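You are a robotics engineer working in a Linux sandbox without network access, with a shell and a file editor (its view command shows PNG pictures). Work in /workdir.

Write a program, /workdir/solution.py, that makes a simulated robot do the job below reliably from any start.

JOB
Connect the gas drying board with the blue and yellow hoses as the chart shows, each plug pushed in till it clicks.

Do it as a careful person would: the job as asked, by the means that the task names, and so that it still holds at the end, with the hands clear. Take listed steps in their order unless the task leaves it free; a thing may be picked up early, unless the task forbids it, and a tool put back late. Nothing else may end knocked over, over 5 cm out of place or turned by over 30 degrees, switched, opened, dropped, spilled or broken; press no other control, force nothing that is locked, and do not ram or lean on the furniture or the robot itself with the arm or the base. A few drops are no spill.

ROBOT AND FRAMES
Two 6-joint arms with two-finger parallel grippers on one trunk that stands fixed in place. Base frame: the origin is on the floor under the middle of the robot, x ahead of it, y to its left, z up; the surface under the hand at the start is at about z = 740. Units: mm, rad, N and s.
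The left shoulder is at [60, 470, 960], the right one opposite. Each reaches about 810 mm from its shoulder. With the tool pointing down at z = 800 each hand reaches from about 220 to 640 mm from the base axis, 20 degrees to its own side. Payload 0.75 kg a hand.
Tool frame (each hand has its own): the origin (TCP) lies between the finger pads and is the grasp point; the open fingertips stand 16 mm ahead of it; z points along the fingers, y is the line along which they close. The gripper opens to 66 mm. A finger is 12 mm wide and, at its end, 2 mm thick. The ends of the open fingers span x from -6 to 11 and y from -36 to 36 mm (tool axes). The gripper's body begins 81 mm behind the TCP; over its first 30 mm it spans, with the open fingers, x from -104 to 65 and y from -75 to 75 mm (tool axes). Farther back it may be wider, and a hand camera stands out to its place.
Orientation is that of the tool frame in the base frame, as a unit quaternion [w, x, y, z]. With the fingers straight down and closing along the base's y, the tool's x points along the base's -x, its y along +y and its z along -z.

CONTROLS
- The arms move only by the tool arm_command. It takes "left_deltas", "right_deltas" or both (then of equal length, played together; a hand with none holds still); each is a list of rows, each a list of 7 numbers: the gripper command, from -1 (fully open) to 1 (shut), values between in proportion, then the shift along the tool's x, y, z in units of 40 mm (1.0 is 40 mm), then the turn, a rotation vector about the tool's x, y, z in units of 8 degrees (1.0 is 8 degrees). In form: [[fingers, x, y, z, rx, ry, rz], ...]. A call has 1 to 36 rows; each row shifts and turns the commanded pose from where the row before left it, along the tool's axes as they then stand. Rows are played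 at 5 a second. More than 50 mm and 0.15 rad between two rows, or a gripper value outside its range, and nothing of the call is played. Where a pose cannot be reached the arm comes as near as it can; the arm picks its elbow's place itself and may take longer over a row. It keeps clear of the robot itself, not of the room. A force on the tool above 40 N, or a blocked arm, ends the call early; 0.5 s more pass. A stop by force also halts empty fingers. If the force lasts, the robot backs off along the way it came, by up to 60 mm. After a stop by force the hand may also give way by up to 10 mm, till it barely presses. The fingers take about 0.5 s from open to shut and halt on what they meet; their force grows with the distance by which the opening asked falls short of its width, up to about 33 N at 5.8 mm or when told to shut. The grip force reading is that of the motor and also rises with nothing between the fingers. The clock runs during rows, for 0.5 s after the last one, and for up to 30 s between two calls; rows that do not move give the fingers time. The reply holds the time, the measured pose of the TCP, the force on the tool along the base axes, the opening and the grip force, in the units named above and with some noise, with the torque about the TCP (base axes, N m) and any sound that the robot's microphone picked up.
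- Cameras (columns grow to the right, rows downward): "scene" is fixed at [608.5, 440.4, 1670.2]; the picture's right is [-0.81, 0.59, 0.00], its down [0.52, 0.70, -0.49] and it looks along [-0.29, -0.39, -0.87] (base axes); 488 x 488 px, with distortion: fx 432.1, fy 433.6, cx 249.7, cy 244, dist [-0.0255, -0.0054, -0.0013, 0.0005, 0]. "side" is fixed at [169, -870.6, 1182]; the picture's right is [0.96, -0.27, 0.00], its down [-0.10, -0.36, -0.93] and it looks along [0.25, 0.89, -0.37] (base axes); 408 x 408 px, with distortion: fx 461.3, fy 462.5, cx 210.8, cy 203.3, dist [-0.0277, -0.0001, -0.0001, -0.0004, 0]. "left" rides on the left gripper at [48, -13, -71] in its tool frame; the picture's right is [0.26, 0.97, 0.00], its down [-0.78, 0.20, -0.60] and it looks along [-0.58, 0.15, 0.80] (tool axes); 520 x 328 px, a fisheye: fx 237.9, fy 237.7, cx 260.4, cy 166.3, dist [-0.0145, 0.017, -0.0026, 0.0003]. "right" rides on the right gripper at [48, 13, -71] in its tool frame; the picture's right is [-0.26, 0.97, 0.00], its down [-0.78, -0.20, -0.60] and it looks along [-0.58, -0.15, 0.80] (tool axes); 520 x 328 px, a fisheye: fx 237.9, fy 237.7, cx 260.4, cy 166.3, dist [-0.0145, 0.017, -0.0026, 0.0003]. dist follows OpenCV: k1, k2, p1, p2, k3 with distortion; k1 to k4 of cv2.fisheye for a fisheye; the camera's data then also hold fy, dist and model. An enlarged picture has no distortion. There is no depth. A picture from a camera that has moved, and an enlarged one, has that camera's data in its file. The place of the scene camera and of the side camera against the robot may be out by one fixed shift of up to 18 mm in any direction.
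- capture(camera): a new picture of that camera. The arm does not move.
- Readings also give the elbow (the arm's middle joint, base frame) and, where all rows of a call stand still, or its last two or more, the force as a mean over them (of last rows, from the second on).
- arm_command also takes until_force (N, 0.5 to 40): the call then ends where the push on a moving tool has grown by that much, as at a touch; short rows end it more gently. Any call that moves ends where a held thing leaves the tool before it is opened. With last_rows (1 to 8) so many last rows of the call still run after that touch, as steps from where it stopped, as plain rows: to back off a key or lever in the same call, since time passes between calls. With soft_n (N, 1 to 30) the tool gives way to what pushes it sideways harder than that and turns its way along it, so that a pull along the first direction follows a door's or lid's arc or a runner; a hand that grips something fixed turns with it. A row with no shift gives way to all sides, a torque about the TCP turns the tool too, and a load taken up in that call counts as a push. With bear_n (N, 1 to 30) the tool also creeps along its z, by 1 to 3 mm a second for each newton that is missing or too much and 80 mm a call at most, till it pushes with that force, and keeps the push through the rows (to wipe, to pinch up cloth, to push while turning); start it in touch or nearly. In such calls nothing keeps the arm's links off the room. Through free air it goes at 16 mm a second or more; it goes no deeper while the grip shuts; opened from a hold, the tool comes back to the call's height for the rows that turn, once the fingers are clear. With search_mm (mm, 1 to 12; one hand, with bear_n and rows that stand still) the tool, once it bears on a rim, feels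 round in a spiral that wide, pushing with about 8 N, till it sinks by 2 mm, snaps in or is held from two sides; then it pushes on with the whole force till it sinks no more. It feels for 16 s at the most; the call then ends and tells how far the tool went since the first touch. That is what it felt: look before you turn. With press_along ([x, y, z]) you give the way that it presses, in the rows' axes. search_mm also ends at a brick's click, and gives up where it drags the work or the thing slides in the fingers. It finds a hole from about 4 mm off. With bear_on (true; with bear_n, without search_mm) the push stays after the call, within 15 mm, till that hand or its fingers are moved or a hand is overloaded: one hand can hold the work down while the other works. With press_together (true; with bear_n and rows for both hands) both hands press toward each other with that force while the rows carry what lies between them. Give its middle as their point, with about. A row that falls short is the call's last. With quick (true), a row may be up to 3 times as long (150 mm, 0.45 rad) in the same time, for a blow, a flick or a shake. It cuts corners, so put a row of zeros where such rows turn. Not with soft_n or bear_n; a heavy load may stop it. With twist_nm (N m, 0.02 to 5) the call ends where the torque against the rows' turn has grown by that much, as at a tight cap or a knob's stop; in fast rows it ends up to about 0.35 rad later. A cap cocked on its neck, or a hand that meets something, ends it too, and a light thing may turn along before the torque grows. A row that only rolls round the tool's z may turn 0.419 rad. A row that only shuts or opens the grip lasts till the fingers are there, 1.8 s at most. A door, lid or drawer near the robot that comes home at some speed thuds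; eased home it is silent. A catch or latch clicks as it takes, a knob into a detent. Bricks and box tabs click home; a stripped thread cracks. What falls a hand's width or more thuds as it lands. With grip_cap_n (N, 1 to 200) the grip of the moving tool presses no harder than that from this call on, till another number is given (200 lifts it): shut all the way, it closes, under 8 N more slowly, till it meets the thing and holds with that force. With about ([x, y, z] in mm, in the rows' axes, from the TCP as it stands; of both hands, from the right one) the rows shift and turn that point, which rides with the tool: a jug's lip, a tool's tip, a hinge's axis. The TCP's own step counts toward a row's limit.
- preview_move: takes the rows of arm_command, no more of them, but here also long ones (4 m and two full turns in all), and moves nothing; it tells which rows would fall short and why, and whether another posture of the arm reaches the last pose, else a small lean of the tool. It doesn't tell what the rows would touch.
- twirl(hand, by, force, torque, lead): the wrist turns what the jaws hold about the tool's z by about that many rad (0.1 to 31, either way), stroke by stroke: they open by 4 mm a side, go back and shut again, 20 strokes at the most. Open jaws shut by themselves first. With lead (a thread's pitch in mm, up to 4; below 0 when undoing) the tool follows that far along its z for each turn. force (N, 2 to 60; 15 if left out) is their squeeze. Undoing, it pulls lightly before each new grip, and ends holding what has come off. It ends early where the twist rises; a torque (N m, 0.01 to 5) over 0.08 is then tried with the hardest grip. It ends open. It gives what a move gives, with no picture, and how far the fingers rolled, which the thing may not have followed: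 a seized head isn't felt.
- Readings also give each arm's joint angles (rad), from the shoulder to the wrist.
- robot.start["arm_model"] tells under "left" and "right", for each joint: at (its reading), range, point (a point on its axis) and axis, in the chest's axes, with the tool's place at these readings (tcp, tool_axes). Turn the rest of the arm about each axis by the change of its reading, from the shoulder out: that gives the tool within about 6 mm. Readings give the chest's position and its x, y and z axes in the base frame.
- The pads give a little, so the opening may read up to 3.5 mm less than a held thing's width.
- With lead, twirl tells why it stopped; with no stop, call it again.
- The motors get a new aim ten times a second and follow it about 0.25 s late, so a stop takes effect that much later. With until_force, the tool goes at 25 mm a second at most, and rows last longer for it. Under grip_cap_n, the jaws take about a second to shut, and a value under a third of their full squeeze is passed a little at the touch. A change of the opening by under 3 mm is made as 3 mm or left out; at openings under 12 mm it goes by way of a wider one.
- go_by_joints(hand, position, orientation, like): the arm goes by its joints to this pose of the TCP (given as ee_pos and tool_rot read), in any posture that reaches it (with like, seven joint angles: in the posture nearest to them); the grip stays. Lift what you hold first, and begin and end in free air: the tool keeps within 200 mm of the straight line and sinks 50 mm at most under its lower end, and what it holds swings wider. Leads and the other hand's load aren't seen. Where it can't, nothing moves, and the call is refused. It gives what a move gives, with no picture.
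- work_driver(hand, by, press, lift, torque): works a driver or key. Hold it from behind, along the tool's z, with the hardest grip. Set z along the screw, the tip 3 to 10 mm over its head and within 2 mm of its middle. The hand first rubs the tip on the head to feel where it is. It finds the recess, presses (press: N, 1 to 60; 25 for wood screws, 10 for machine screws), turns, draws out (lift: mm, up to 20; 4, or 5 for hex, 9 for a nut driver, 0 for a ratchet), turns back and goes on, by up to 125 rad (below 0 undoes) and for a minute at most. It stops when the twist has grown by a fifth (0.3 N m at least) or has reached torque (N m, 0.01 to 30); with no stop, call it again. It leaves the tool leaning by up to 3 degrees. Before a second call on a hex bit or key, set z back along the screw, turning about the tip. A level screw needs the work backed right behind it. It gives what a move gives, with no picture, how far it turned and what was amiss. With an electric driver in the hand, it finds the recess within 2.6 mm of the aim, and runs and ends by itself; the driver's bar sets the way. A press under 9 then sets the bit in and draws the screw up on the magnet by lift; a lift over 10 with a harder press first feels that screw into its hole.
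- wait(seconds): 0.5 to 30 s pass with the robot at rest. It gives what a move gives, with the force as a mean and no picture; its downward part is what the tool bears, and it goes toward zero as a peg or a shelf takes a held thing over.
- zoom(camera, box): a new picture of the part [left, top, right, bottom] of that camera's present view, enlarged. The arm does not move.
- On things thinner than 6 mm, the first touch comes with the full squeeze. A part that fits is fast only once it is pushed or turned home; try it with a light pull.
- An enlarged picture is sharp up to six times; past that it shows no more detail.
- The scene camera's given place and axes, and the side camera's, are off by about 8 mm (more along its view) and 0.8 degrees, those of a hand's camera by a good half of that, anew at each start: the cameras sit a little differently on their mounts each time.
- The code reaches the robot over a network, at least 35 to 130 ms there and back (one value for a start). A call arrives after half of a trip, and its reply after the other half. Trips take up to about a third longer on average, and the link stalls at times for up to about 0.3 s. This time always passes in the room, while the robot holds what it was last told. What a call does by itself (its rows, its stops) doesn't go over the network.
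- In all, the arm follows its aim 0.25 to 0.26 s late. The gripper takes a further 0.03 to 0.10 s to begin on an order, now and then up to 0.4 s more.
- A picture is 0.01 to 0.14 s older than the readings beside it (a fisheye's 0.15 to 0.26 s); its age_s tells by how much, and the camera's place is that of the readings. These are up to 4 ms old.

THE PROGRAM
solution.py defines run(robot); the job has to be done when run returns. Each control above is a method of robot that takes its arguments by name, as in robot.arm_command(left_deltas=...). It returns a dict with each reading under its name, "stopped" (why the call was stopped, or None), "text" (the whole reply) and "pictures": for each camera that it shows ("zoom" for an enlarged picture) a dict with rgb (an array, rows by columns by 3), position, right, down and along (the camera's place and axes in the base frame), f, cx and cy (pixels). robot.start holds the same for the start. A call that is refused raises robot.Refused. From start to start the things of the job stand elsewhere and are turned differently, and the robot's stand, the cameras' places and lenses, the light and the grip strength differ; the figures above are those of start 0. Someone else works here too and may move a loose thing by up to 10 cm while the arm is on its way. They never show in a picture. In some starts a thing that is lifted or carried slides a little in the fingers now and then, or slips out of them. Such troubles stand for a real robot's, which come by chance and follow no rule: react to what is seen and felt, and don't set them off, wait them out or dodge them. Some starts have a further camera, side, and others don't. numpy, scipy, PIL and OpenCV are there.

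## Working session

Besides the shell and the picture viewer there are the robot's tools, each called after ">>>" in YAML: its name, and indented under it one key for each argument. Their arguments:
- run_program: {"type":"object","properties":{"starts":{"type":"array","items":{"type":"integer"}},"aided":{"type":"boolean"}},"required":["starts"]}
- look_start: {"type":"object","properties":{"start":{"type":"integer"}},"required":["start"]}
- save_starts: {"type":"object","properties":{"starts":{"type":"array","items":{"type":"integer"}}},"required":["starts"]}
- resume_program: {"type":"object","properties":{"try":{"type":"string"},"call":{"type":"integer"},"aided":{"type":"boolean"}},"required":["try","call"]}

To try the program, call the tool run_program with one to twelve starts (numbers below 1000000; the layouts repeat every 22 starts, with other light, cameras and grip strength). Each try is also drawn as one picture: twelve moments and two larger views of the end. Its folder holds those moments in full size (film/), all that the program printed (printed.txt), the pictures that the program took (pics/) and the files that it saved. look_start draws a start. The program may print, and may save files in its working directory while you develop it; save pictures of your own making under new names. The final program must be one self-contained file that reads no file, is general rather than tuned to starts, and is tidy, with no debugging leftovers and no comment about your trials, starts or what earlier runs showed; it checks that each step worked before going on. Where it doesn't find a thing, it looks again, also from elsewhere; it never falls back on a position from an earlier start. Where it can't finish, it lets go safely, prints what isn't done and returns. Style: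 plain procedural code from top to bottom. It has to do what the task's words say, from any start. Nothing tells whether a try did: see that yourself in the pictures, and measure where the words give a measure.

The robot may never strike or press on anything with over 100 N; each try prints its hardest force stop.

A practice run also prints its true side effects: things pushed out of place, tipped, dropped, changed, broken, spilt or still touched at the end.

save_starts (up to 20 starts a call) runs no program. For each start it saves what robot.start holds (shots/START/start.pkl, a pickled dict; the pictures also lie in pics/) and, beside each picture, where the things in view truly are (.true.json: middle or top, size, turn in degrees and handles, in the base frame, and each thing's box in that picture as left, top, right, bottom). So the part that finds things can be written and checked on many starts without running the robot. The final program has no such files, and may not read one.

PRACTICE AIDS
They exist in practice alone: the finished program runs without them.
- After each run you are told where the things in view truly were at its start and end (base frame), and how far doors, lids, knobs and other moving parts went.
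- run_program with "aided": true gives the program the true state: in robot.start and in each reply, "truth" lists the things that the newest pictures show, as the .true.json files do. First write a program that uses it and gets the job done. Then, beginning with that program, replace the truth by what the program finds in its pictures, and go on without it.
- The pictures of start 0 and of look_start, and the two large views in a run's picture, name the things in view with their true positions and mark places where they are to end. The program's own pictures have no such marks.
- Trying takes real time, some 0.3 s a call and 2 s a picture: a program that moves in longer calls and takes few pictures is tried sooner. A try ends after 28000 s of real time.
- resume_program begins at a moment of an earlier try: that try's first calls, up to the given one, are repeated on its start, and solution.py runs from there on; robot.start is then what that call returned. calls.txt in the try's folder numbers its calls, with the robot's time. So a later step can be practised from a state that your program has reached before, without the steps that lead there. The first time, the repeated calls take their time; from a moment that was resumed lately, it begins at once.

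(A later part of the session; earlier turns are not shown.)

```bash
cd /workdir && python sm.py 026_start19 026_start17 026_start7 026_start1 026_start2 026_start20
```

```text
## 026_start19 

30 SILICA OUT SIEVE IN:  |30 |43l |56lr click18 |73l click25 |90
92 CARBON OUT OUTLET CELL:  |92 |105r |117lr click31 |136r click28 |153
155 AIR B CARBON IN:  |155 f <<170 STOPPED stopped in row 4 (left hand): the force on the tool passed its limit at 40 N (the readings are from after the stop); the commanded pose is now the measured one>> <<171 STOPPED stopped in row 3 (left hand): the held thing left the tool; the commanded pose is now the measured one>> closed0.0 |172 slid@184(-2.13,2.63,-0.0) |184l |197lr slid@200(-2.33,2.55,-0.0) slid@204(-2.23,2.56,-0.0) click28 |222r spare f f |240 |251l |264l f noboard@276 f click28 |292
294 METER OUT SILICA IN:  |294 |309l |322lr click22 |340l click25 |358
360 AIR A METER IN:  |360 slid@372(-1.82,2.71,-0.01) |372l |385lr slid@388(-1.72,2.72,-0.0) f slid@394(-2.18,2.6,-0.02) click22 |406r spare |420 |431l noboard@434 click22 |450
452 SIEVE OUT FILTER IN:  |452 |464r |476lr NOCLICK click18 |511r click25 |527
529 FILTER OUT OUTLET OVEN:  |529 f |543r |555lr f click25 |576r click31 |599
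## 026_start17 

30 SILICA OUT SIEVE IN:  |30 |44l |58lr click31 |77l slid@80(-1.21,-1.42,-0.13) slid@84(-0.96,-1.57,-0.13) f click25 |98
100 CARBON OUT OUTLET CELL:  |100 |112r |125lr click28 |143r click31 |162
164 AIR B CARBON IN:  |164 f |180l |192lr click28 |214r spare |229 |241l click25 |264
266 METER OUT SILICA IN:  |266 f |282l |295lr <<313 STOPPED stopped in row 4 (right hand): the force on the tool passed its limit at 40 N (the readings are from after the stop); the commanded pose is now the measured one>> NOCLICK click34 |335l click22 |352
354 AIR A METER IN:  |354 f |367l |381lr click28 |400r spare f f |413r spare f f |429 |442l NOCLICK click25 |482
484 SIEVE OUT FILTER IN:  |484 f |497r |510lr |518lr click25 |538r click25 |556
558 FILTER OUT OUTLET OVEN:  |558 |570r |584lr click25 |603r f click22 |623
## 026_start7 

30 SILICA OUT SIEVE IN:  |30 |44l |57lr click25 |76l click31 |96
98 CARBON OUT OUTLET CELL:  |98 |110r |122lr click31 |142r click28 |164
166 AIR B CARBON IN:  |166 slid@178(-0.99,-0.75,-0.13) |178l |191lr click36 |214r spare |230 |242l click25 |262
264 METER OUT SILICA IN:  |264 |276l |290lr NOCLICK click22 |327l |336l click25 |355
357 AIR A METER IN:  |357 |369l |381lr click18 |397r spare f |418 |431l click31 |453
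455 SIEVE OUT FILTER IN:  |455 f |468r |480lr f click31 |501r click22 |516
518 FILTER OUT OUTLET OVEN:  |518 f slid@536(-2.75,2.54,-0.01) |536r |548lr click22 |565r click25 |584
## 026_start1 

30 SILICA OUT SIEVE IN:  |30 |45l |58lr click31 |79l click22 |94
96 CARBON OUT OUTLET CELL:  |96 slid@108(-6.78,-0.33,-0.0) |108r |121lr click34 |142r slid@145(-6.69,-0.45,-0.01) slid@147(-6.58,-0.4,-0.0) click18 |158
160 AIR B CARBON IN:  |160 |172l |184lr NOCLICK slid@203(-2.22,6.26,0.01) click22 |218l click22 |237
239 METER OUT SILICA IN:  |239 f |253l |266lr click34 |289l click18 |303
305 AIR A METER IN:  |305 slid@318(-4.83,-0.37,-0.03) |318l |330lr NOCLICK slid@349(-1.61,4.19,0.06) click31 |368l click22 |386
388 SIEVE OUT FILTER IN:  |388 slid@401(-6.05,-0.02,-0.01) |401r |414lr f click25 |434r slid@437(-5.97,-0.1,-0.01) slid@439(-5.91,-0.11,-0.01) click22 |450
452 FILTER OUT OUTLET OVEN:  |452 slid@464(-6.02,-0.01,-0.01) |464r |477lr click28 |495r slid@499(-5.86,-0.1,-0.01) f slid@505(-5.96,-0.11,-0.01) click22 |515
## 026_start2 

30 SILICA OUT SIEVE IN:  |30 |43l |56lr NOCLICK click22 |95l click25 |113
115 CARBON OUT OUTLET CELL:  |115 |127r |140lr |148lr click31 |168r f f |183r f f |196r f f f click28 |224
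226 AIR B CARBON IN:  |226 |238l |251lr click31 |270l click22 |286
288 METER OUT SILICA IN:  |288 |299l |312lr click22 |332l click31 |351
353 AIR A METER IN:  |353 |365l |379lr f f click25 |403l click25 |423
425 SIEVE OUT FILTER IN:  |425 |438r |450lr click22 |471r click28 |488
490 FILTER OUT OUTLET OVEN:  |490 f |504r |517lr click22 |536r f f f click22 |564
## 026_start20 

30 SILICA OUT SIEVE IN:  |30 |43l |56lr click25 |73l click25 |90
92 CARBON OUT OUTLET CELL:  |92 |106r |119lr click22 |135r click28 |156
158 AIR B CARBON IN:  |158 |169l |182lr NOCLICK click22 |218l f click28 |240
242 METER OUT SILICA IN:  |242 |255l |269lr f click34 |294l click22 |309
311 AIR A METER IN:  |311 f slid@324(-4.98,2.24,0.0) |324l |337lr f click34 |361l slid@365(-5.17,2.03,-0.01) slid@368(-5.23,2.0,-0.01) click22 |378
380 SIEVE OUT FILTER IN:  |380 |392r |404lr click18 |420r noboard@425 click25 |437
439 FILTER OUT OUTLET OVEN:  |439 |450r |462lr click25 |480r click31 |502
```

```bash
cd /workdir && cat src/00_head.py src/10_arm.py
```

```text
"""Connect the gas drying board with its seven hoses.

Units are mm, rad and N, in the robot's base frame unless a name says otherwise.
"""

import itertools

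import cv2
import numpy as np
from scipy import ndimage
from scipy.optimize import least_squares, nnls
from scipy.spatial.transform import Rotation

HANDS = ("left", "right")
SIDE = {"left": 1, "right": -1}
OTHER = {"left": "right", "right": "left"}
UP = np.array([0.0, 0.0, 1.0])
DEG = np.pi / 180
TABLE_Z = 740.0
JOINTS = [0, 1, 3, 4, 5, 6]
FULL_OPENING = 66.0

ARM = {}
WORLD = {}


# ---------------------------------------------------------------- geometry


def unit(v):
    v = np.asarray(v, float)
    return v / np.maximum(np.linalg.norm(v, axis=-1, keepdims=True), 1e-12)


def turn(rotvec):
    return cv2.Rodrigues(np.asarray(rotvec, float))[0]


def rotvec_of(frame):
    return Rotation.from_matrix(frame).as_rotvec()


def about_z(angle):
    c, s = np.cos(angle), np.sin(angle)
    return np.array([[c, -s, 0], [s, c, 0], [0, 0, 1]])


def about_y(angle):
    c, s = np.cos(angle), np.sin(angle)
    return np.array([[c, 0, s], [0, 1, 0], [-s, 0, c]])


def heading(azimuth):
    return np.array([np.cos(azimuth), np.sin(azimuth), 0.0])


def azimuth_of(v):
    return np.arctan2(v[1], v[0])


def angle_between(a, b):
    return np.arccos(np.clip(unit(a) @ unit(b), -1, 1))


def tool_frame(azimuth, tilt):
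    """Fingers leaning from straight down toward the azimuth; a positive tilt has the camera below."""
    return about_z(azimuth) @ about_y(np.pi - tilt)


# ---------------------------------------------------------------- kinematics


def picture_axes(picture):
    u, _, v = np.linalg.svd(np.array([picture["right"], picture["down"], picture["along"]]).T)
    return u @ v


def read_arms(robot):
    start = robot.start
    for hand in HANDS:
        model = start["arm_model"][hand]
        points, at = np.array(model["point"]), np.array(model["at"])[JOINTS]
        sense = np.sign(model["axis"][0][2])
        upper = points[3] - points[1]
        ARM[hand] = {
            "shoulder": points[1] + np.round(start["chest position"]),
            "sense": sense,
            "upper": np.linalg.norm(upper),
            "crank": np.arctan2(upper @ heading(sense * at[0]), upper[2]) - at[1],
            "fore": np.linalg.norm(points[5] - points[3]),
            "tool": np.linalg.norm(model["tcp"] - points[5]),
            "limits": np.array(model["range"])[JOINTS],
            "errors": np.zeros(len(ERROR_SPREAD)),
            "command": at,
            "slack": np.zeros(6),
            "grip": -1.0,
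        }
        position, frame = forward(hand, at)
        picture = start["pictures"][hand]
        ARM[hand]["mount"] = frame.T @ (picture["position"] - position), frame.T @ picture_axes(picture)
        ARM[hand]["seat"] = ARM[hand]["mount"]
    take_readings(start)
    for hand in HANDS:
        ARM[hand]["lens"] = make_view(hand, start["pictures"][hand])


def chain(hand, q):
    """Elbow, wrist, the forearm's frame and the tool's frame at these joint angles."""
    arm = ARM[hand]
    plane = about_z(arm["sense"] * q[0])
    elbow = arm["shoulder"] + arm["upper"] * (plane @ about_y(q[1] + arm["crank"]))[:, 2]
    fore = plane @ about_y(q[1] + q[2])
    frame = fore @ about_z(arm["sense"] * q[3]) @ about_y(q[4]) @ about_z(arm["sense"] * q[5])
    return elbow, elbow + arm["fore"] * fore[:, 2], fore, frame


def forward(hand, q):
    _, wrist, _, frame = chain(hand, q)
    return wrist + ARM[hand]["tool"] * frame[:, 2], frame


def arm_angles(hand, wrist):
    """The first three joint angles for this place of the wrist, or None out of reach."""
    arm = ARM[hand]
    reach, upper, fore = wrist - arm["shoulder"], arm["upper"], arm["fore"]
    cosine = (reach @ reach - upper ** 2 - fore ** 2) / (2 * upper * fore)
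    if abs(cosine) > 1:
        return None
    bend = np.arccos(cosine)
    lean = np.arctan2(np.hypot(reach[0], reach[1]), reach[2])
    lean -= np.arctan2(fore * np.sin(bend), upper + fore * cosine)
    return np.array([arm["sense"] * azimuth_of(reach), lean - arm["crank"], bend + arm["crank"]])


def inverse(hand, position, frame):
    """Joint angles, with the wrist bent forward, for a pose of the tool, or None out of reach."""
    arm = ARM[hand]
    first = arm_angles(hand, position - arm["tool"] * frame[:, 2])
    if first is None:
        return None
    m = (about_z(arm["sense"] * first[0]) @ about_y(first[1] + first[2])).T @ frame
    q = np.r_[first, arm["sense"] * np.arctan2(m[1, 2], m[0, 2]), np.arccos(np.clip(m[2, 2], -1, 1)),
              arm["sense"] * np.arctan2(m[2, 1], -m[2, 0])]
    inside = (q > arm["limits"][:, 0] + 0.08) & (q < arm["limits"][:, 1] - 0.08)
    return q if inside.all() else None


# What the readings don't tell: each joint's zero, its sag under gravity, and the camera's seat.
ERROR_SPREAD = np.r_[0.02, 0.012, 0.012, 0.05, 0.03, 0.06, np.full(5, 0.001), np.full(3, 0.7), np.full(3, 0.006)]


def joint_lines(hand, q):
    """Each joint's axis, and a point on it."""
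    arm = ARM[hand]
    elbow, wrist, fore, frame = chain(hand, q)
    pitch = (fore @ about_z(arm["sense"] * q[3]))[:, 1]
    axes = [arm["sense"] * UP, fore[:, 1], fore[:, 1], arm["sense"] * fore[:, 2], pitch, arm["sense"] * frame[:, 2]]
    return np.array(axes), np.array([arm["shoulder"], arm["shoulder"], elbow, wrist, wrist, wrist])


def gravity_load(hand, q):
    """Roughly the torque (N m) with which the arm's weight turns each joint."""
    axes, points = joint_lines(hand, q)
    frame = chain(hand, q)[3]
    masses = np.array([(points[1] + points[2]) / 2, (points[2] + points[3]) / 2, points[3] + frame @ HAND_MASS])
    carried = np.array([[0, 0, 0], [8, 7, 10], [0, 7, 10], [0, 0, 10], [0, 0, 10], [0, 0, 10]]) / 1000
    arms = carried @ masses - carried.sum(axis=1)[:, None] * points
    return axes[:, 1] * arms[:, 0] - axes[:, 0] * arms[:, 1]


HAND_MASS = np.array([-12.0, 0, 90])


def true_angles(hand, q, errors=None):
    errors = ARM[hand]["errors"] if errors is None else errors
    return q + errors[:6] + np.r_[0, errors[6:11]] * gravity_load(hand, q)


def true_mount(hand, errors=None):
    errors = ARM[hand]["errors"] if errors is None else errors
    return compose(ARM[hand]["seat"], nudge(errors[11:17]))


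def read_angles(hand, q):
    """What the joints read when they truly stand at q."""
    guess = q
    for _ in range(3):
        guess = guess + q - true_angles(hand, guess)
    return guess


def take_readings(reply):
    WORLD["clicks"] += "snap" in str(reply.get("heard"))
    for hand in HANDS:
        if hand + "_joint angles" in reply:
            q = np.array(reply[hand + "_joint angles"])[JOINTS]
            position, (axes, points) = forward(hand, q)[0], joint_lines(hand, q)
            rounding = np.linalg.pinv(np.cross(axes, position - points).T) @ (reply[hand + "_ee_pos"] - position)
            ARM[hand]["read"] = q + np.clip(rounding, -0.001, 0.001)
            ARM[hand]["width"] = reply[hand + "_width"]
            ARM[hand]["force"] = np.array(reply.get(hand + "_mean force", reply[hand + "_wrist_force"]))
    return reply


def angles_now(hand):
    return true_angles(hand, ARM[hand]["read"])


def pose_now(hand):
    return forward(hand, angles_now(hand))


# ---------------------------------------------------------------- motion


def rows_along(hand, path):
    """Rows of arm_command that take the commanded pose through these joint readings."""
    position, frame = forward(hand, ARM[hand]["command"])
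    rows = []
    for q in path:
        next_position, next_frame = forward(hand, q)
        shift = frame.T @ (next_position - position) / 40
        spin = rotvec_of(frame.T @ next_frame) / (8 * DEG)
        rows.append([ARM[hand]["grip"]] + shift.tolist() + spin.tolist())
        position, frame = next_position, next_frame
    return rows


# A joint follows its command by about this angle, so on turning back it first sticks for twice as much.
STICKING = np.array([4, 13, 7, 6, 5, 6]) / 1000


def reset_command(robot, hand, q):
    """Go to these joint readings by the joints, which makes the commanded pose known again."""
    position, frame = forward(hand, q)
    quaternion = np.roll(Rotation.from_matrix(frame).as_quat(), 1)
    try:
        take_readings(robot.go_by_joints(hand=hand, position=position.tolist(), orientation=quaternion.tolist(),
                                         like=np.insert(q, 2, 0).tolist()))
    except robot.Refused as refusal:
        note("refused", str(refusal))
    ARM[hand]["command"] = q


def play(robot, paths, rest=1):
    """Play paths of commanded joint angles, of equal length for both hands; tells whether they ran to the end."""
    paths = {hand: list(path) + [path[-1]] * rest for hand, path in paths.items()}
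    length = len(next(iter(paths.values())))
    for first in range(0, length, 36):
        parts = {hand: path[first:first + 36] for hand, path in paths.items()}
        reply = take_readings(robot.arm_command(**{hand + "_deltas": rows_along(hand, parts[hand]) for hand in parts}))
        for hand, part in parts.items():
            arm = ARM[hand]
            for q in [arm["read"]] if reply["stopped"] else part:
                arm["slack"], arm["command"] = np.clip(arm["slack"] + q - arm["command"], -STICKING, STICKING), q
        if reply["stopped"]:
            note("STOPPED", reply["stopped"])
            if len(parts) > 1 or "commanded pose is now the measured" not in reply["text"]:
                for hand in parts:
                    reset_command(robot, hand, ARM[hand]["read"])
            return False
    return True


def between(hand, start, goal, share):
    """Joint angles on the way: the tool's point goes straight and the wrist joints turn evenly."""
    q = start + share * (goal - start)
    position = (1 - share) * forward(hand, start)[0] + share * forward(hand, goal)[0]
    for _ in range(8):
        here, frame = forward(hand, q)
        miss = position - here
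        if miss @ miss < 0.01:
            break
        slopes = np.array([forward(hand, q + 1e-4 * np.eye(6)[j])[0] - here for j in range(3)]).T / 1e-4
        q[:3] += np.linalg.solve(slopes.T @ slopes + 400 * np.eye(3), slopes.T @ miss)
    return q


def rows_needed(hand, path, speed):
    """How much longer than one row the largest step of this path is."""
    poses = [forward(hand, q) for q in path]
    shift = max(np.linalg.norm(a[0] - b[0]) for a, b in zip(poses, poses[1:]))
    spin = max(np.linalg.norm(rotvec_of(a[1].T @ b[1])) for a, b in zip(poses, poses[1:]))
    return max(shift / speed, spin / min(0.135, speed / 200), np.abs(np.diff(path, axis=0)).max() / 0.17)


def leg(starts, goals, speed):
    """Paths of equal length from the starts to the goals, easing in and out."""
    count = 2
    while True:
        even = np.linspace(0, 1, count + 1)
        shares = 0.5 * even + 0.25 * (1 - np.cos(np.pi * even))
        paths = {hand: [between(hand, starts[hand], goals.get(hand, starts[hand]), s) for s in shares]
                 for hand in starts}
        excess = max(rows_needed(hand, path, speed) for hand, path in paths.items())
        if excess <= 1:
            return {hand: path[1:] for hand, path in paths.items()}
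        count = int(np.ceil(count * excess))


def go(robot, *waypoints, speed=35, rest=1):
    """Move through waypoints, each a dict of true joint angles by hand."""
    hands = {hand for goals in waypoints for hand in goals}
    paths = {hand: [ARM[hand]["command"]] for hand in hands}
    for goals in waypoints:
        goals = {hand: read_angles(hand, q) for hand, q in goals.items()}
        for hand, path in leg({hand: paths[hand][-1] for hand in hands}, goals, speed).items():
            paths[hand] += path
    return play(robot, {hand: path[1:] for hand, path in paths.items()}, rest)


def set_opening(hand, width):
    ARM[hand]["grip"] = float(1 - 2 * width / FULL_OPENING)


def grip(robot, hand, width):
    set_opening(hand, width)
    return play(robot, {hand: [ARM[hand]["command"]]}, rest=3)


def jacobian(hand, point):
    """How a point that rides with the tool shifts, and how the tool turns, with each joint."""
    axes, points = joint_lines(hand, angles_now(hand))
    return np.r_[np.cross(axes, point - points).T, axes.T]


def line_up(robot, hand, pose, direction, run_up=15.0):
    """Arrive at a pose with every joint turning the way it has to for going on in this direction."""
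    arm = ARM[hand]
    goal, behind = inverse(hand, *pose), inverse(hand, pose[0] - run_up * direction, pose[1])
    if goal is None or behind is None:
        return False
    arm["way"] = np.where(goal < behind, -1, 1)
    arm["sag"] = np.clip(arm["command"] - arm["read"] - arm["slack"], -0.035, 0.035)
    stroke = arm["way"] * np.maximum(np.abs(goal - behind) + STICKING, 3 * STICKING)
    ahead = read_angles(hand, goal) + arm["sag"] + arm["way"] * STICKING
    start = leg({hand: arm["command"]}, {hand: ahead - stroke}, 25)[hand]
    return play(robot, {hand: start + [ahead - share * stroke for share in (1, 0.65, 0.35, 0.12, 0)]})


def fine_step(hand, point, shift, spin, direction, strictness=0.4):
    """Joint steps, none of them backward, that shift a point; it matters less along the direction."""
    weights = np.zeros((6, 6))
    weights[:3, :3] = np.eye(3) - (1 - strictness) * np.outer(direction, direction)
    weights[3:, 3:] = 25 * np.eye(3)
    slopes = weights @ jacobian(hand, point) * ARM[hand]["way"]
    return ARM[hand]["way"] * nnls(np.r_[slopes, 6 * np.eye(6)], np.r_[weights @ np.r_[shift, spin], np.zeros(6)])[0]


def sideways(shift, direction):
    return np.linalg.norm(shift - (shift @ direction) * direction)


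def steer(robot, hand, point, goal, frame, direction, tolerance):
    """Bring a point of the tool to a goal a little way on in the direction; gives how far aside it ends."""
    fresh_starts = 2
    for attempt in range(9):
        tool = pose_now(hand)
        here = apply(tool, point)
        shift = goal - here
        aside, ahead = sideways(shift, direction), shift @ direction
        if attempt == 8 or (aside < tolerance and ahead < 1.5):
            break
        step = fine_step(hand, here, shift, rotvec_of(frame @ tool[1].T), direction)
        left_over = sideways(shift - jacobian(hand, here)[:3] @ step, direction)
        if left_over > 1.6 * tolerance and fresh_starts and (ahead < 7 or left_over > 2.5):
            fresh_starts -= 1
            note("fresh start", shift, left_over)
            moved_on = line_up(robot, hand, (goal - 5 * direction - frame @ point, frame), direction, 8)
        elif ahead < -1 or np.abs(step).max() < 4e-4:
            break
        else:
            count = int(np.linalg.norm(shift) / 5) + 1
            moved_on = play(robot, {hand: ARM[hand]["command"] + np.outer(np.arange(1, count + 1) / count, 0.85 * step)})
        if not moved_on:
            return np.inf
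    return aside


def advance(robot, hand, point, direction, distance):
    """Go on straight in the direction; the soft joints give way to what the tool meets."""
    step = fine_step(hand, apply(pose_now(hand), point), distance * direction, np.zeros(3), direction, 1)
    count = int(np.ceil(distance / 2.5))
    return play(robot, {hand: ARM[hand]["command"] + np.outer(np.arange(1, count + 1) / count, step)}, rest=3)
```

```bash
cd /workdir && cat src/20_vision.py src/30_board.py src/35_calib.py
```

```text
# ---------------------------------------------------------------- pictures


def compose(*poses):
    position, frame = poses[0]
    for shift, spin in poses[1:]:
        position, frame = position + frame @ shift, frame @ spin
    return position, frame


def invert(pose):
    return -pose[1].T @ pose[0], pose[1].T


def apply(pose, points):
    return points @ pose[1].T + pose[0]


def nudge(change):
    """The pose for a shift (first three) and a small turn (last three)."""
    return np.asarray(change[:3], float), turn(change[3:6])


def make_view(hand, picture):
    rgb = picture["rgb"].astype(np.float32)
    smooth = cv2.GaussianBlur(rgb, (0, 0), 0.8)
    slopes = [cv2.Sobel(smooth, cv2.CV_32F, dx, 1 - dx, ksize=3) / 8 for dx in (1, 0)]
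    tool = compose((picture["position"], picture_axes(picture)), invert(ARM[hand]["mount"]))
    return {
        "hand": hand,
        "rgb": rgb,
        "slopes": slopes,
        "level": cv2.GaussianBlur(rgb, (0, 0), 2) + 24,
        "focal": np.array([picture["f"], picture.get("fy", picture["f"])]),
        "centre": np.array([picture["cx"], picture["cy"]]),
        "fisheye": picture["dist"] if picture.get("model") == "fisheye" else None,
        "read": ARM[hand]["read"],
        "finer": compose(invert(forward(hand, ARM[hand]["read"])), tool),
    }


def tool_of(view, errors=None):
    """Where the tool truly stood when the picture was taken."""
    return compose(forward(view["hand"], true_angles(view["hand"], view["read"], errors)), view["finer"])


def camera_of(view, errors=None):
    return compose(tool_of(view, errors), true_mount(view["hand"], errors))


def project(view, points):
    """Pixels of points that are given in the camera's axes."""
    flat = points[..., :2] / np.maximum(points[..., 2:], 1e-3)
    if view["fisheye"] is not None:
        across = np.maximum(np.linalg.norm(points[..., :2], axis=-1, keepdims=True), 1e-9)
        angle = np.arctan2(across, points[..., 2:])
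        flat = points[..., :2] / across * angle * np.polyval(np.r_[1, view["fisheye"]][::-1], angle ** 2)
    return flat * view["focal"] + view["centre"]


def in_picture(view, pixels, margin=2):
    height, width = view["rgb"].shape[:2]
    return ((pixels > margin) & (pixels < np.array([width, height]) - 1 - margin)).all(axis=-1)


def sample(image, pixels):
    """Values of the image at a two-dimensional array of pixels."""
    return cv2.remap(image, np.clip(pixels, -10, 10000).astype(np.float32), None, cv2.INTER_LINEAR)


def ramp(value, low, high):
    return np.clip((value - low) / (high - low), 0, 1)


def tints(rgb):
    """Red and blue against green, as logarithms."""
    level = np.log(rgb + 12)
    return level[..., 0] - level[..., 1], level[..., 2] - level[..., 1]


def look(robot, hand, point=None, half_angle=None):
    """A picture from the hand's camera: the whole view, or enlarged round a point in the camera's axes."""
    if point is None:
        return make_view(hand, robot.capture(camera=hand)["pictures"][hand])
    lens = ARM[hand]["lens"]
    middle, half = project(lens, point), half_angle * lens["focal"][0]
    size = np.array(lens["rgb"].shape[1::-1])
    middle = np.clip(middle, [half, 8], size - [half, 8])
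    down = min(half, middle[1], size[1] - middle[1])
    box = np.r_[middle - [half, down], middle + [half, down]].round().astype(int)
    return make_view(hand, robot.zoom(camera=hand, box=box.tolist())["pictures"]["zoom"])


# ---------------------------------------------------------------- fitting outlines to pictures


def stroke(start, end, step):
    """Points along a straight edge, each with the edge's direction."""
    start, end = np.asarray(start, float), np.asarray(end, float)
    count = max(1, int(np.linalg.norm(end - start) / step))
    shares = (np.arange(count)[:, None] + 0.5) / count
    return np.c_[start + shares * (end - start), np.tile(unit(end - start), (count, 1))]


def circle(height, radius, step):
    angles = np.linspace(0, 2 * np.pi, max(10, int(2 * np.pi * radius / step)), endpoint=False)
    c, s = np.cos(angles), np.sin(angles)
    return np.c_[radius * c, radius * s, height + 0 * c, -s, c, 0 * c]


def turned_outline(profile, rims, eye, step):
    """Edges seen from the eye of a round thing: its profile and its rims are (height, radius) pairs."""
    edges = [circle(height, radius, step) for height, radius in rims]
    for (z0, r0), (z1, r1) in zip(profile, profile[1:]):
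        cosine = (r0 + (r1 - r0) / max(z1 - z0, 1e-6) * (eye[2] - z0)) / np.hypot(eye[0], eye[1])
        if z1 - z0 > 0.8 and abs(cosine) < 1:
            for side in (-1, 1):
                out = heading(azimuth_of(eye) + side * np.arccos(cosine))
                edges.append(stroke(r0 * out + z0 * UP, r1 * out + z1 * UP, step))
    edges = np.vstack(edges)
    probes = edges[:, None, :3] + unit(eye - edges[:, :3])[:, None] * np.array([1, 2, 4, 7, 11, 16])[:, None]
    heights, radii = np.array(profile).T
    inside = np.hypot(probes[..., 0], probes[..., 1]) < np.interp(probes[..., 2], heights, radii, 0, 0) - 0.2
    return edges[~inside.any(axis=1)]


def block_outline(low, high, rounding, eye, step):
    """The outline of a block with rounded edges against what lies behind it, without its foot."""
    ends = np.array([low, high], float) + np.array([[rounding], [-rounding]])
    edges = [np.zeros((0, 6))]
    for along, i, j in itertools.product(range(3), (0, 1), (0, 1)):
        a, b = [axis for axis in range(3) if axis != along]
        facing = [(eye[axis] - ends[k, axis]) * (2 * k - 1) > rounding for axis, k in ((a, i), (b, j))]
        if facing[0] == facing[1] or (b == 2 and j == 0):
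            continue
        pair = ends.copy()
        pair[:, a], pair[:, b] = ends[i, a], ends[j, b]
        out = unit(np.cross(np.eye(3)[along], eye - pair[0]))
        out *= np.sign(out[a] * (2 * i - 1) + out[b] * (2 * j - 1))
        edges.append(stroke(pair[0] + rounding * out, pair[1] + rounding * out, step))
    return np.vstack(edges)


def moved(edges, pose):
    return np.c_[apply(pose, edges[:, :3]), edges[:, 3:6] @ pose[1].T]


def edge_pixels(view, edges):
    """Pixels of edge points in the camera's axes, and the directions across the edges there."""
    pixels = project(view, edges[:, :3])
    along = unit(project(view, edges[:, :3] + 0.1 * edges[:, 3:6]) - pixels)
    return pixels, np.c_[-along[:, 1], along[:, 0]]


def edge_strength(view, pixels, normals):
    """From 0 to 1: how clear an edge runs across these normals at these pixels, and its steepness."""
    gx, gy = [sample(slope, pixels) for slope in view["slopes"]]
    gain = 1 / np.square(np.maximum(sample(view["level"], pixels), 24))
    across = np.square(gx * normals[..., :1] + gy * normals[..., 1:])
    contrast = np.sqrt((across * gain).sum(axis=-1))
    agreement = np.square(contrast) / (((gx * gx + gy * gy) * gain).sum(axis=-1) + 1e-9)
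    return agreement ** 4 * contrast / (contrast + 0.05), np.sqrt(across.sum(axis=-1))


def find_edges(view, pixels, normals, reach):
    """For each point the offset along its normal of the likeliest edge, and how clear that is."""
    offsets = np.arange(-np.ceil(2 * reach) - 1, np.ceil(2 * reach) + 2) / 2
    places = pixels[:, None] + offsets[:, None] * normals[:, None]
    clear, steep = edge_strength(view, places, normals[:, None])
    peak = (steep[:, 1:-1] >= steep[:, :-2]) & (steep[:, 1:-1] > steep[:, 2:])
    merit = peak * clear[:, 1:-1] * steep[:, 1:-1] ** 0.4 * np.exp(-np.square(offsets[1:-1] / reach))
    rows, best = np.arange(len(pixels)), merit.argmax(axis=1) + 1
    before, at, after = steep[rows, best - 1], steep[rows, best], steep[rows, best + 1]
    finer = 0.25 * (after - before) / np.maximum(2 * at - before - after, 1e-6)
    return offsets[best] + np.clip(finer, -0.5, 0.5), clear[rows, best] * (merit.max(axis=1) > 0)


def fit_outline(views, outline, place, spread, reaches, start=None):
    """Fit the unknowns x of place(view, x), a thing's pose in the camera, to the edges in the views.

    Gives x, the information that the pictures hold on it, and the share of the outline that was found.
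    """
    x = np.zeros(len(spread)) if start is None else np.array(start, float)
    prior, steps = np.diag(1 / np.square(spread)), np.diag(spread) * 1e-3
    for reach in reaches:
        slopes, offsets, clear = [], [], []
        for view in views:
            pose = place(view, x)
            edges = outline(view, invert(pose)[0])
            pixels, normals = edge_pixels(view, moved(edges, pose))
            seen = in_picture(view, pixels, reach) & (apply(pose, edges[:, :3])[:, 2] > 20)
            if not seen.any():
                continue
            points, pixels, normals = edges[seen, :3], pixels[seen], normals[seen]
            shifts = [project(view, apply(place(view, x + step), points)) - pixels for step in steps]
            slopes.append((np.array(shifts) * normals).sum(axis=-1).T / np.diag(steps))
            offset, strength = find_edges(view, pixels, normals, reach)
            offsets.append(offset)
            clear.append(strength)
        if not slopes:
            return x, 0 * prior, 0.0
        slopes, offsets, clear = np.vstack(slopes), np.concatenate(offsets), np.concatenate(clear)
        change = np.zeros(len(x))
        for scale in reach * np.array([1.0, 0.6, 0.4, 0.3, 0.3]):
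            near = 1 / np.square(1 + np.square((offsets - slopes @ change) / (1.5 * scale)))
            weighted = slopes.T * (clear * near / (4 + scale ** 2))
            change = np.linalg.solve(weighted @ slopes + prior, weighted @ offsets - prior @ x)
        x = x + change
    return x, weighted @ slopes, float(np.mean((clear > 0.25) & (np.abs(offsets - slopes @ change) < 0.5 * reach)))


def best_shift(view, edges, reach):
    """The shift in pixels that lays these edges, in the camera's axes, best on the picture, and its score."""
    pixels, normals = edge_pixels(view, edges)
    seen = in_picture(view, pixels, -reach / 2) & (edges[:, 2] > 20)
    if seen.sum() < 8:
        return np.zeros(2), 0.0
    line = np.arange(-reach, reach + 0.1, 1.5)
    shifts = np.array(list(itertools.product(line, line)))
    clear = edge_strength(view, pixels[seen][:, None] + shifts, normals[seen][:, None])[0].mean(axis=0)
    best = np.argmax(clear * (1 - 0.15 * np.square(shifts / reach).sum(axis=1)))
    return shifts[best], float(clear[best])


# ---------------------------------------------------------------- the board

# Board axes: x toward the chart, y to the left, z up from the table, origin between the front sockets.
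FRONT_TOP, REAR_TOP, REAR_ROW = 49.3, 104.1, 90.0
MODULES = {
    "AIR": ((0.0, 135.0, FRONT_TOP), ("A", "B")),
    "METER": ((0.0, 45.0, FRONT_TOP), ("IN", "OUT")),
    "FILTER": ((0.0, -45.0, FRONT_TOP), ("IN", "OUT")),
    "OUTLET": ((0.0, -135.0, FRONT_TOP), ("OVEN", "CELL")),
    "SILICA": ((REAR_ROW, 100.0, REAR_TOP), ("IN", "OUT")),
    "CARBON": ((REAR_ROW, 0.0, REAR_TOP), ("IN", "OUT")),
    "SIEVE": ((REAR_ROW, -100.0, REAR_TOP), ("IN", "OUT")),
}
SOCKETS = {name + " " + port: np.array(top) + [0, side * 17.0, 0]
           for name, (top, ports) in MODULES.items() for port, side in zip(ports, (1, -1))}
RING = [(-8.3, 9.15), (-0.85, 9.15)]
RING_RIMS = [RING[1], (0.2, 3.42)]
TOWER = [(9.0, 27.6), (19.6, 27.6), (19.6, 23.05), (80.0, 23.05)]


def module_block(name):
    """The low and the high corner of a module's block."""
    x, y, z = MODULES[name][0]
    return np.array([[x - 39.9, y - 32.85, 9.0 if z < REAR_TOP else 80.0], [x + 15.7, y + 32.85, z - 8.3]])


def module_outline(name, eye):
    top, ports = MODULES[name]
    step = max(0.8, np.linalg.norm(eye - top) / 130)
    edges = [block_outline(*module_block(name), 2.8, eye, 2.5 * step)]
    if eye[2] > top[2] + 5:
        for socket in (SOCKETS[name + " " + port] for port in ports):
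            edges.append(moved(turned_outline(RING, RING_RIMS, eye - socket, step), (socket, np.eye(3))))
    if top[2] == REAR_TOP and eye[2] < REAR_TOP + 30:
        foot = np.array([top[0] - 12.2, top[1], 0])
        edges.append(moved(turned_outline(TOWER, TOWER[0:3:2], eye - foot, 3 * step), (foot, np.eye(3))))
    return np.vstack(edges)


def board_outline(view, eye):
    return np.vstack([module_outline(name, eye) for name in MODULES])


def top_view(view, height, xs, ys):
    """The picture laid flat on a level plane: rows along the base's x, columns along its y."""
    grid = np.stack(np.broadcast_arrays(xs[:, None], ys[None, :], height), axis=-1)
    return sample(view["rgb"], project(view, apply(invert(camera_of(view)), grid)))


def board_guesses(view):
    """Poses of the board at which the front modules' colours lie in their row, nearest to the robot first."""
    xs, ys = np.arange(220.0, 720, 3), np.arange(-420.0, 480, 3)
    red, blue = tints(top_view(view, TABLE_Z + FRONT_TOP - 8, xs, ys))
    colours = {
        "AIR": ramp(red, 0.6, 1.0) * ramp(blue, -0.5, -0.25),
        "METER": ramp(-red, 0.1, 0.3) * ramp(blue, -0.35, -0.2) * ramp(-blue, -0.3, -0.1),
        "FILTER": ramp(red, 0.1, 0.25) * ramp(blue, 0.1, 0.3),
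        "OUTLET": ramp(-red, 0.1, 0.3) * ramp(-blue, 0.2, 0.35),
    }
    colours = {name: cv2.GaussianBlur(map_.astype(np.float32), (0, 0), 5) for name, map_ in colours.items()}
    yaws, scores = np.arange(-45, 46, 2) * DEG, []
    for yaw in yaws:
        shifts = {name: about_z(yaw) @ (np.array(MODULES[name][0]) + [-14, 0, 0]) / 3 for name in colours}
        parts = [ndimage.shift(colours[name], -shifts[name][:2], order=1) for name in colours]
        scores.append(np.prod(np.array(parts) + 0.01, axis=0) ** 0.25)
    scores = np.array(scores)
    peaks = np.argwhere((scores == ndimage.maximum_filter(scores, (len(yaws), 25, 25))) & (scores > 0.15))
    return [(np.array([xs[i], ys[j], TABLE_Z]), about_z(yaws[k])) for k, i, j in sorted(peaks, key=lambda p: p[1])]


def match_modules(view, guess, spread, slack):
    """The nudge in the camera's axes that best agrees with where each module, taken by itself, is seen."""
    x = np.zeros(6)
    for reach_mm in (slack, max(0.35 * slack, 1.5)):
        pose = compose(nudge(x), guess)
        points, found, weights = [], [], []
        for name, (top, _) in MODULES.items():
            middle = apply(pose, np.array(top))
            if middle[2] > 30 and in_picture(view, project(view, middle), -20):
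                reach = np.clip(reach_mm * view["focal"][0] / np.linalg.norm(middle), 3, 45)
                shift, score = best_shift(view, moved(module_outline(name, invert(pose)[0]), pose), reach)
                points.append(top)
                found.append(project(view, middle) + shift)
                weights.append(ramp(score, 0.15, 0.4))
        if not points:
            break

        def misses(x):
            pixels = project(view, apply(compose(nudge(x), guess), np.array(points)))
            return np.r_[((pixels - found) * np.array(weights)[:, None]).ravel() / 1.5, x / spread]

        for scale in (10, 2):
            x = least_squares(misses, x, x_scale=spread, loss="cauchy", f_scale=scale).x
    return x


def fit_board(view, board, slack, lean):
    """The board's pose in the camera, where the camera may be out by slack (mm) and lean (rad).

    Gives that pose, the information on a nudge of it, and the share of the outline that was found.
    """
    guess, spread = compose(invert(camera_of(view)), board), np.repeat([slack, lean], 3)
    x, information, share = fit_outline([view], board_outline, lambda _, x: compose(nudge(x), guess), spread,
                                        (4, 3, 2.5, 2), match_modules(view, guess, spread, slack))
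    return compose(nudge(x), guess), information, share


# ---------------------------------------------------------------- calibrating the arms on the board


def board_at(place):
    return np.array([place[0], place[1], TABLE_Z]), about_z(place[2])


def sighting_miss(sighting, errors, place):
    shift, spin = compose(invert(camera_of(sighting, errors)), board_at(place), invert(sighting["board"]))
    return np.r_[shift, rotvec_of(spin)]


def calibrate(view, pose, information):
    """Add a sighting of the board, and fit both arms' errors and the board's place to all sightings."""
    hand, count = view["hand"], len(ERROR_SPREAD)
    spread = np.r_[ERROR_SPREAD, ERROR_SPREAD, 100, 100, 1]
    own = {"left": slice(0, count), "right": slice(count, -3)}
    x = np.r_[ARM["left"]["errors"], ARM["right"]["errors"], WORLD["place"]]
    noise = np.linalg.inv(information + np.diag(np.repeat([1e-4, 1.0], 3))) + np.diag(np.repeat([0.6, 0.003], 3) ** 2)
    new = {"hand": hand, "read": view["read"], "finer": view["finer"], "board": pose,
           "trust": np.linalg.cholesky(np.linalg.inv(noise)).T}
    WORLD["sightings"].append(new)

    def miss(sighting, x):
        return sighting["trust"] @ sighting_miss(sighting, x[own[sighting["hand"]]], x[-3:])

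    new["slopes"] = np.array([miss(new, x + step) - miss(new, x) for step in np.diag(spread) * 1e-4]).T * 1e4
    slopes = np.vstack([sighting["slopes"] for sighting in WORLD["sightings"]])
    prior = np.r_[np.ones(2 * count), np.zeros(3)]
    for scale in (100, 6, 4):
        misses = np.array([miss(sighting, x) for sighting in WORLD["sightings"]])
        weighted = slopes.T * np.repeat(1 / np.hypot(1, np.linalg.norm(misses, axis=1) / scale), 6)
        x = x - spread * np.linalg.solve(weighted @ slopes + np.diag(prior), weighted @ misses.ravel() + prior * x / spread)
    ARM["left"]["errors"], ARM["right"]["errors"], WORLD["place"] = x[own["left"]], x[own["right"]], x[-3:]
    WORLD["board"] = board_at(x[-3:])


FINGER = np.array([[-10.8, 2.5, -10.0], [-1.7, -0.1, 15.1], [8.2, 0.4, 16.8], [12.9, 13.8, -10.0]])


def seat_camera(view):
    """Find where the camera sits on its hand from the outline of the open fingers."""
    hand = view["hand"]
    corners = [(FINGER + [0, ARM[hand]["width"] / 2, 0]) * [1, side, 1] for side in (1, -1)]
    edges = np.vstack([stroke(a, b, 1.0)[1:-1] for finger in corners for a, b in zip(finger, finger[1:])])
    guess = invert(ARM[hand]["mount"])
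    shifts = np.array(list(itertools.product(np.arange(-8, 8.1, 1), np.arange(-8, 8.1, 1), range(-8, 9, 2))))
    pixels = project(view, apply(guess, edges[:, :3])[:, None] + shifts)
    normals = edge_pixels(view, moved(edges, guess))[1][:, None]
    dark = np.log(sample(view["level"], pixels).sum(axis=-1) + 1)
    outward = np.repeat([-1, 1], len(edges) // 2)[:, None, None] * normals
    step = np.log(sample(view["level"], pixels + 3 * outward).sum(axis=-1) + 1) - dark
    start = shifts[np.argmax((edge_strength(view, pixels, normals)[0] * (step > 0)).mean(axis=0))]
    x, _, share = fit_outline([view], lambda *_: edges, lambda _, x: compose((x, np.eye(3)), guess),
                              np.full(3, 6.0), (4, 3, 2, 2), start)
    if share > 0.5:
        ARM[hand]["seat"] = invert(compose((x, np.eye(3)), guess))
    return share > 0.5


def sight_board(view):
    """Measure the board in a picture and learn from it; gives its pose in the camera, or None."""
    count = sum(sighting["hand"] == view["hand"] for sighting in WORLD["sightings"])
    slack, lean = (28, 0.05) if count < 2 else (14, 0.025) if count < 4 else (6, 0.012)
    pose, information, share = fit_board(view, WORLD["board"], slack, lean)
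    if share < 0.35:
        return None
    calibrate(view, pose, information)
    return pose
```

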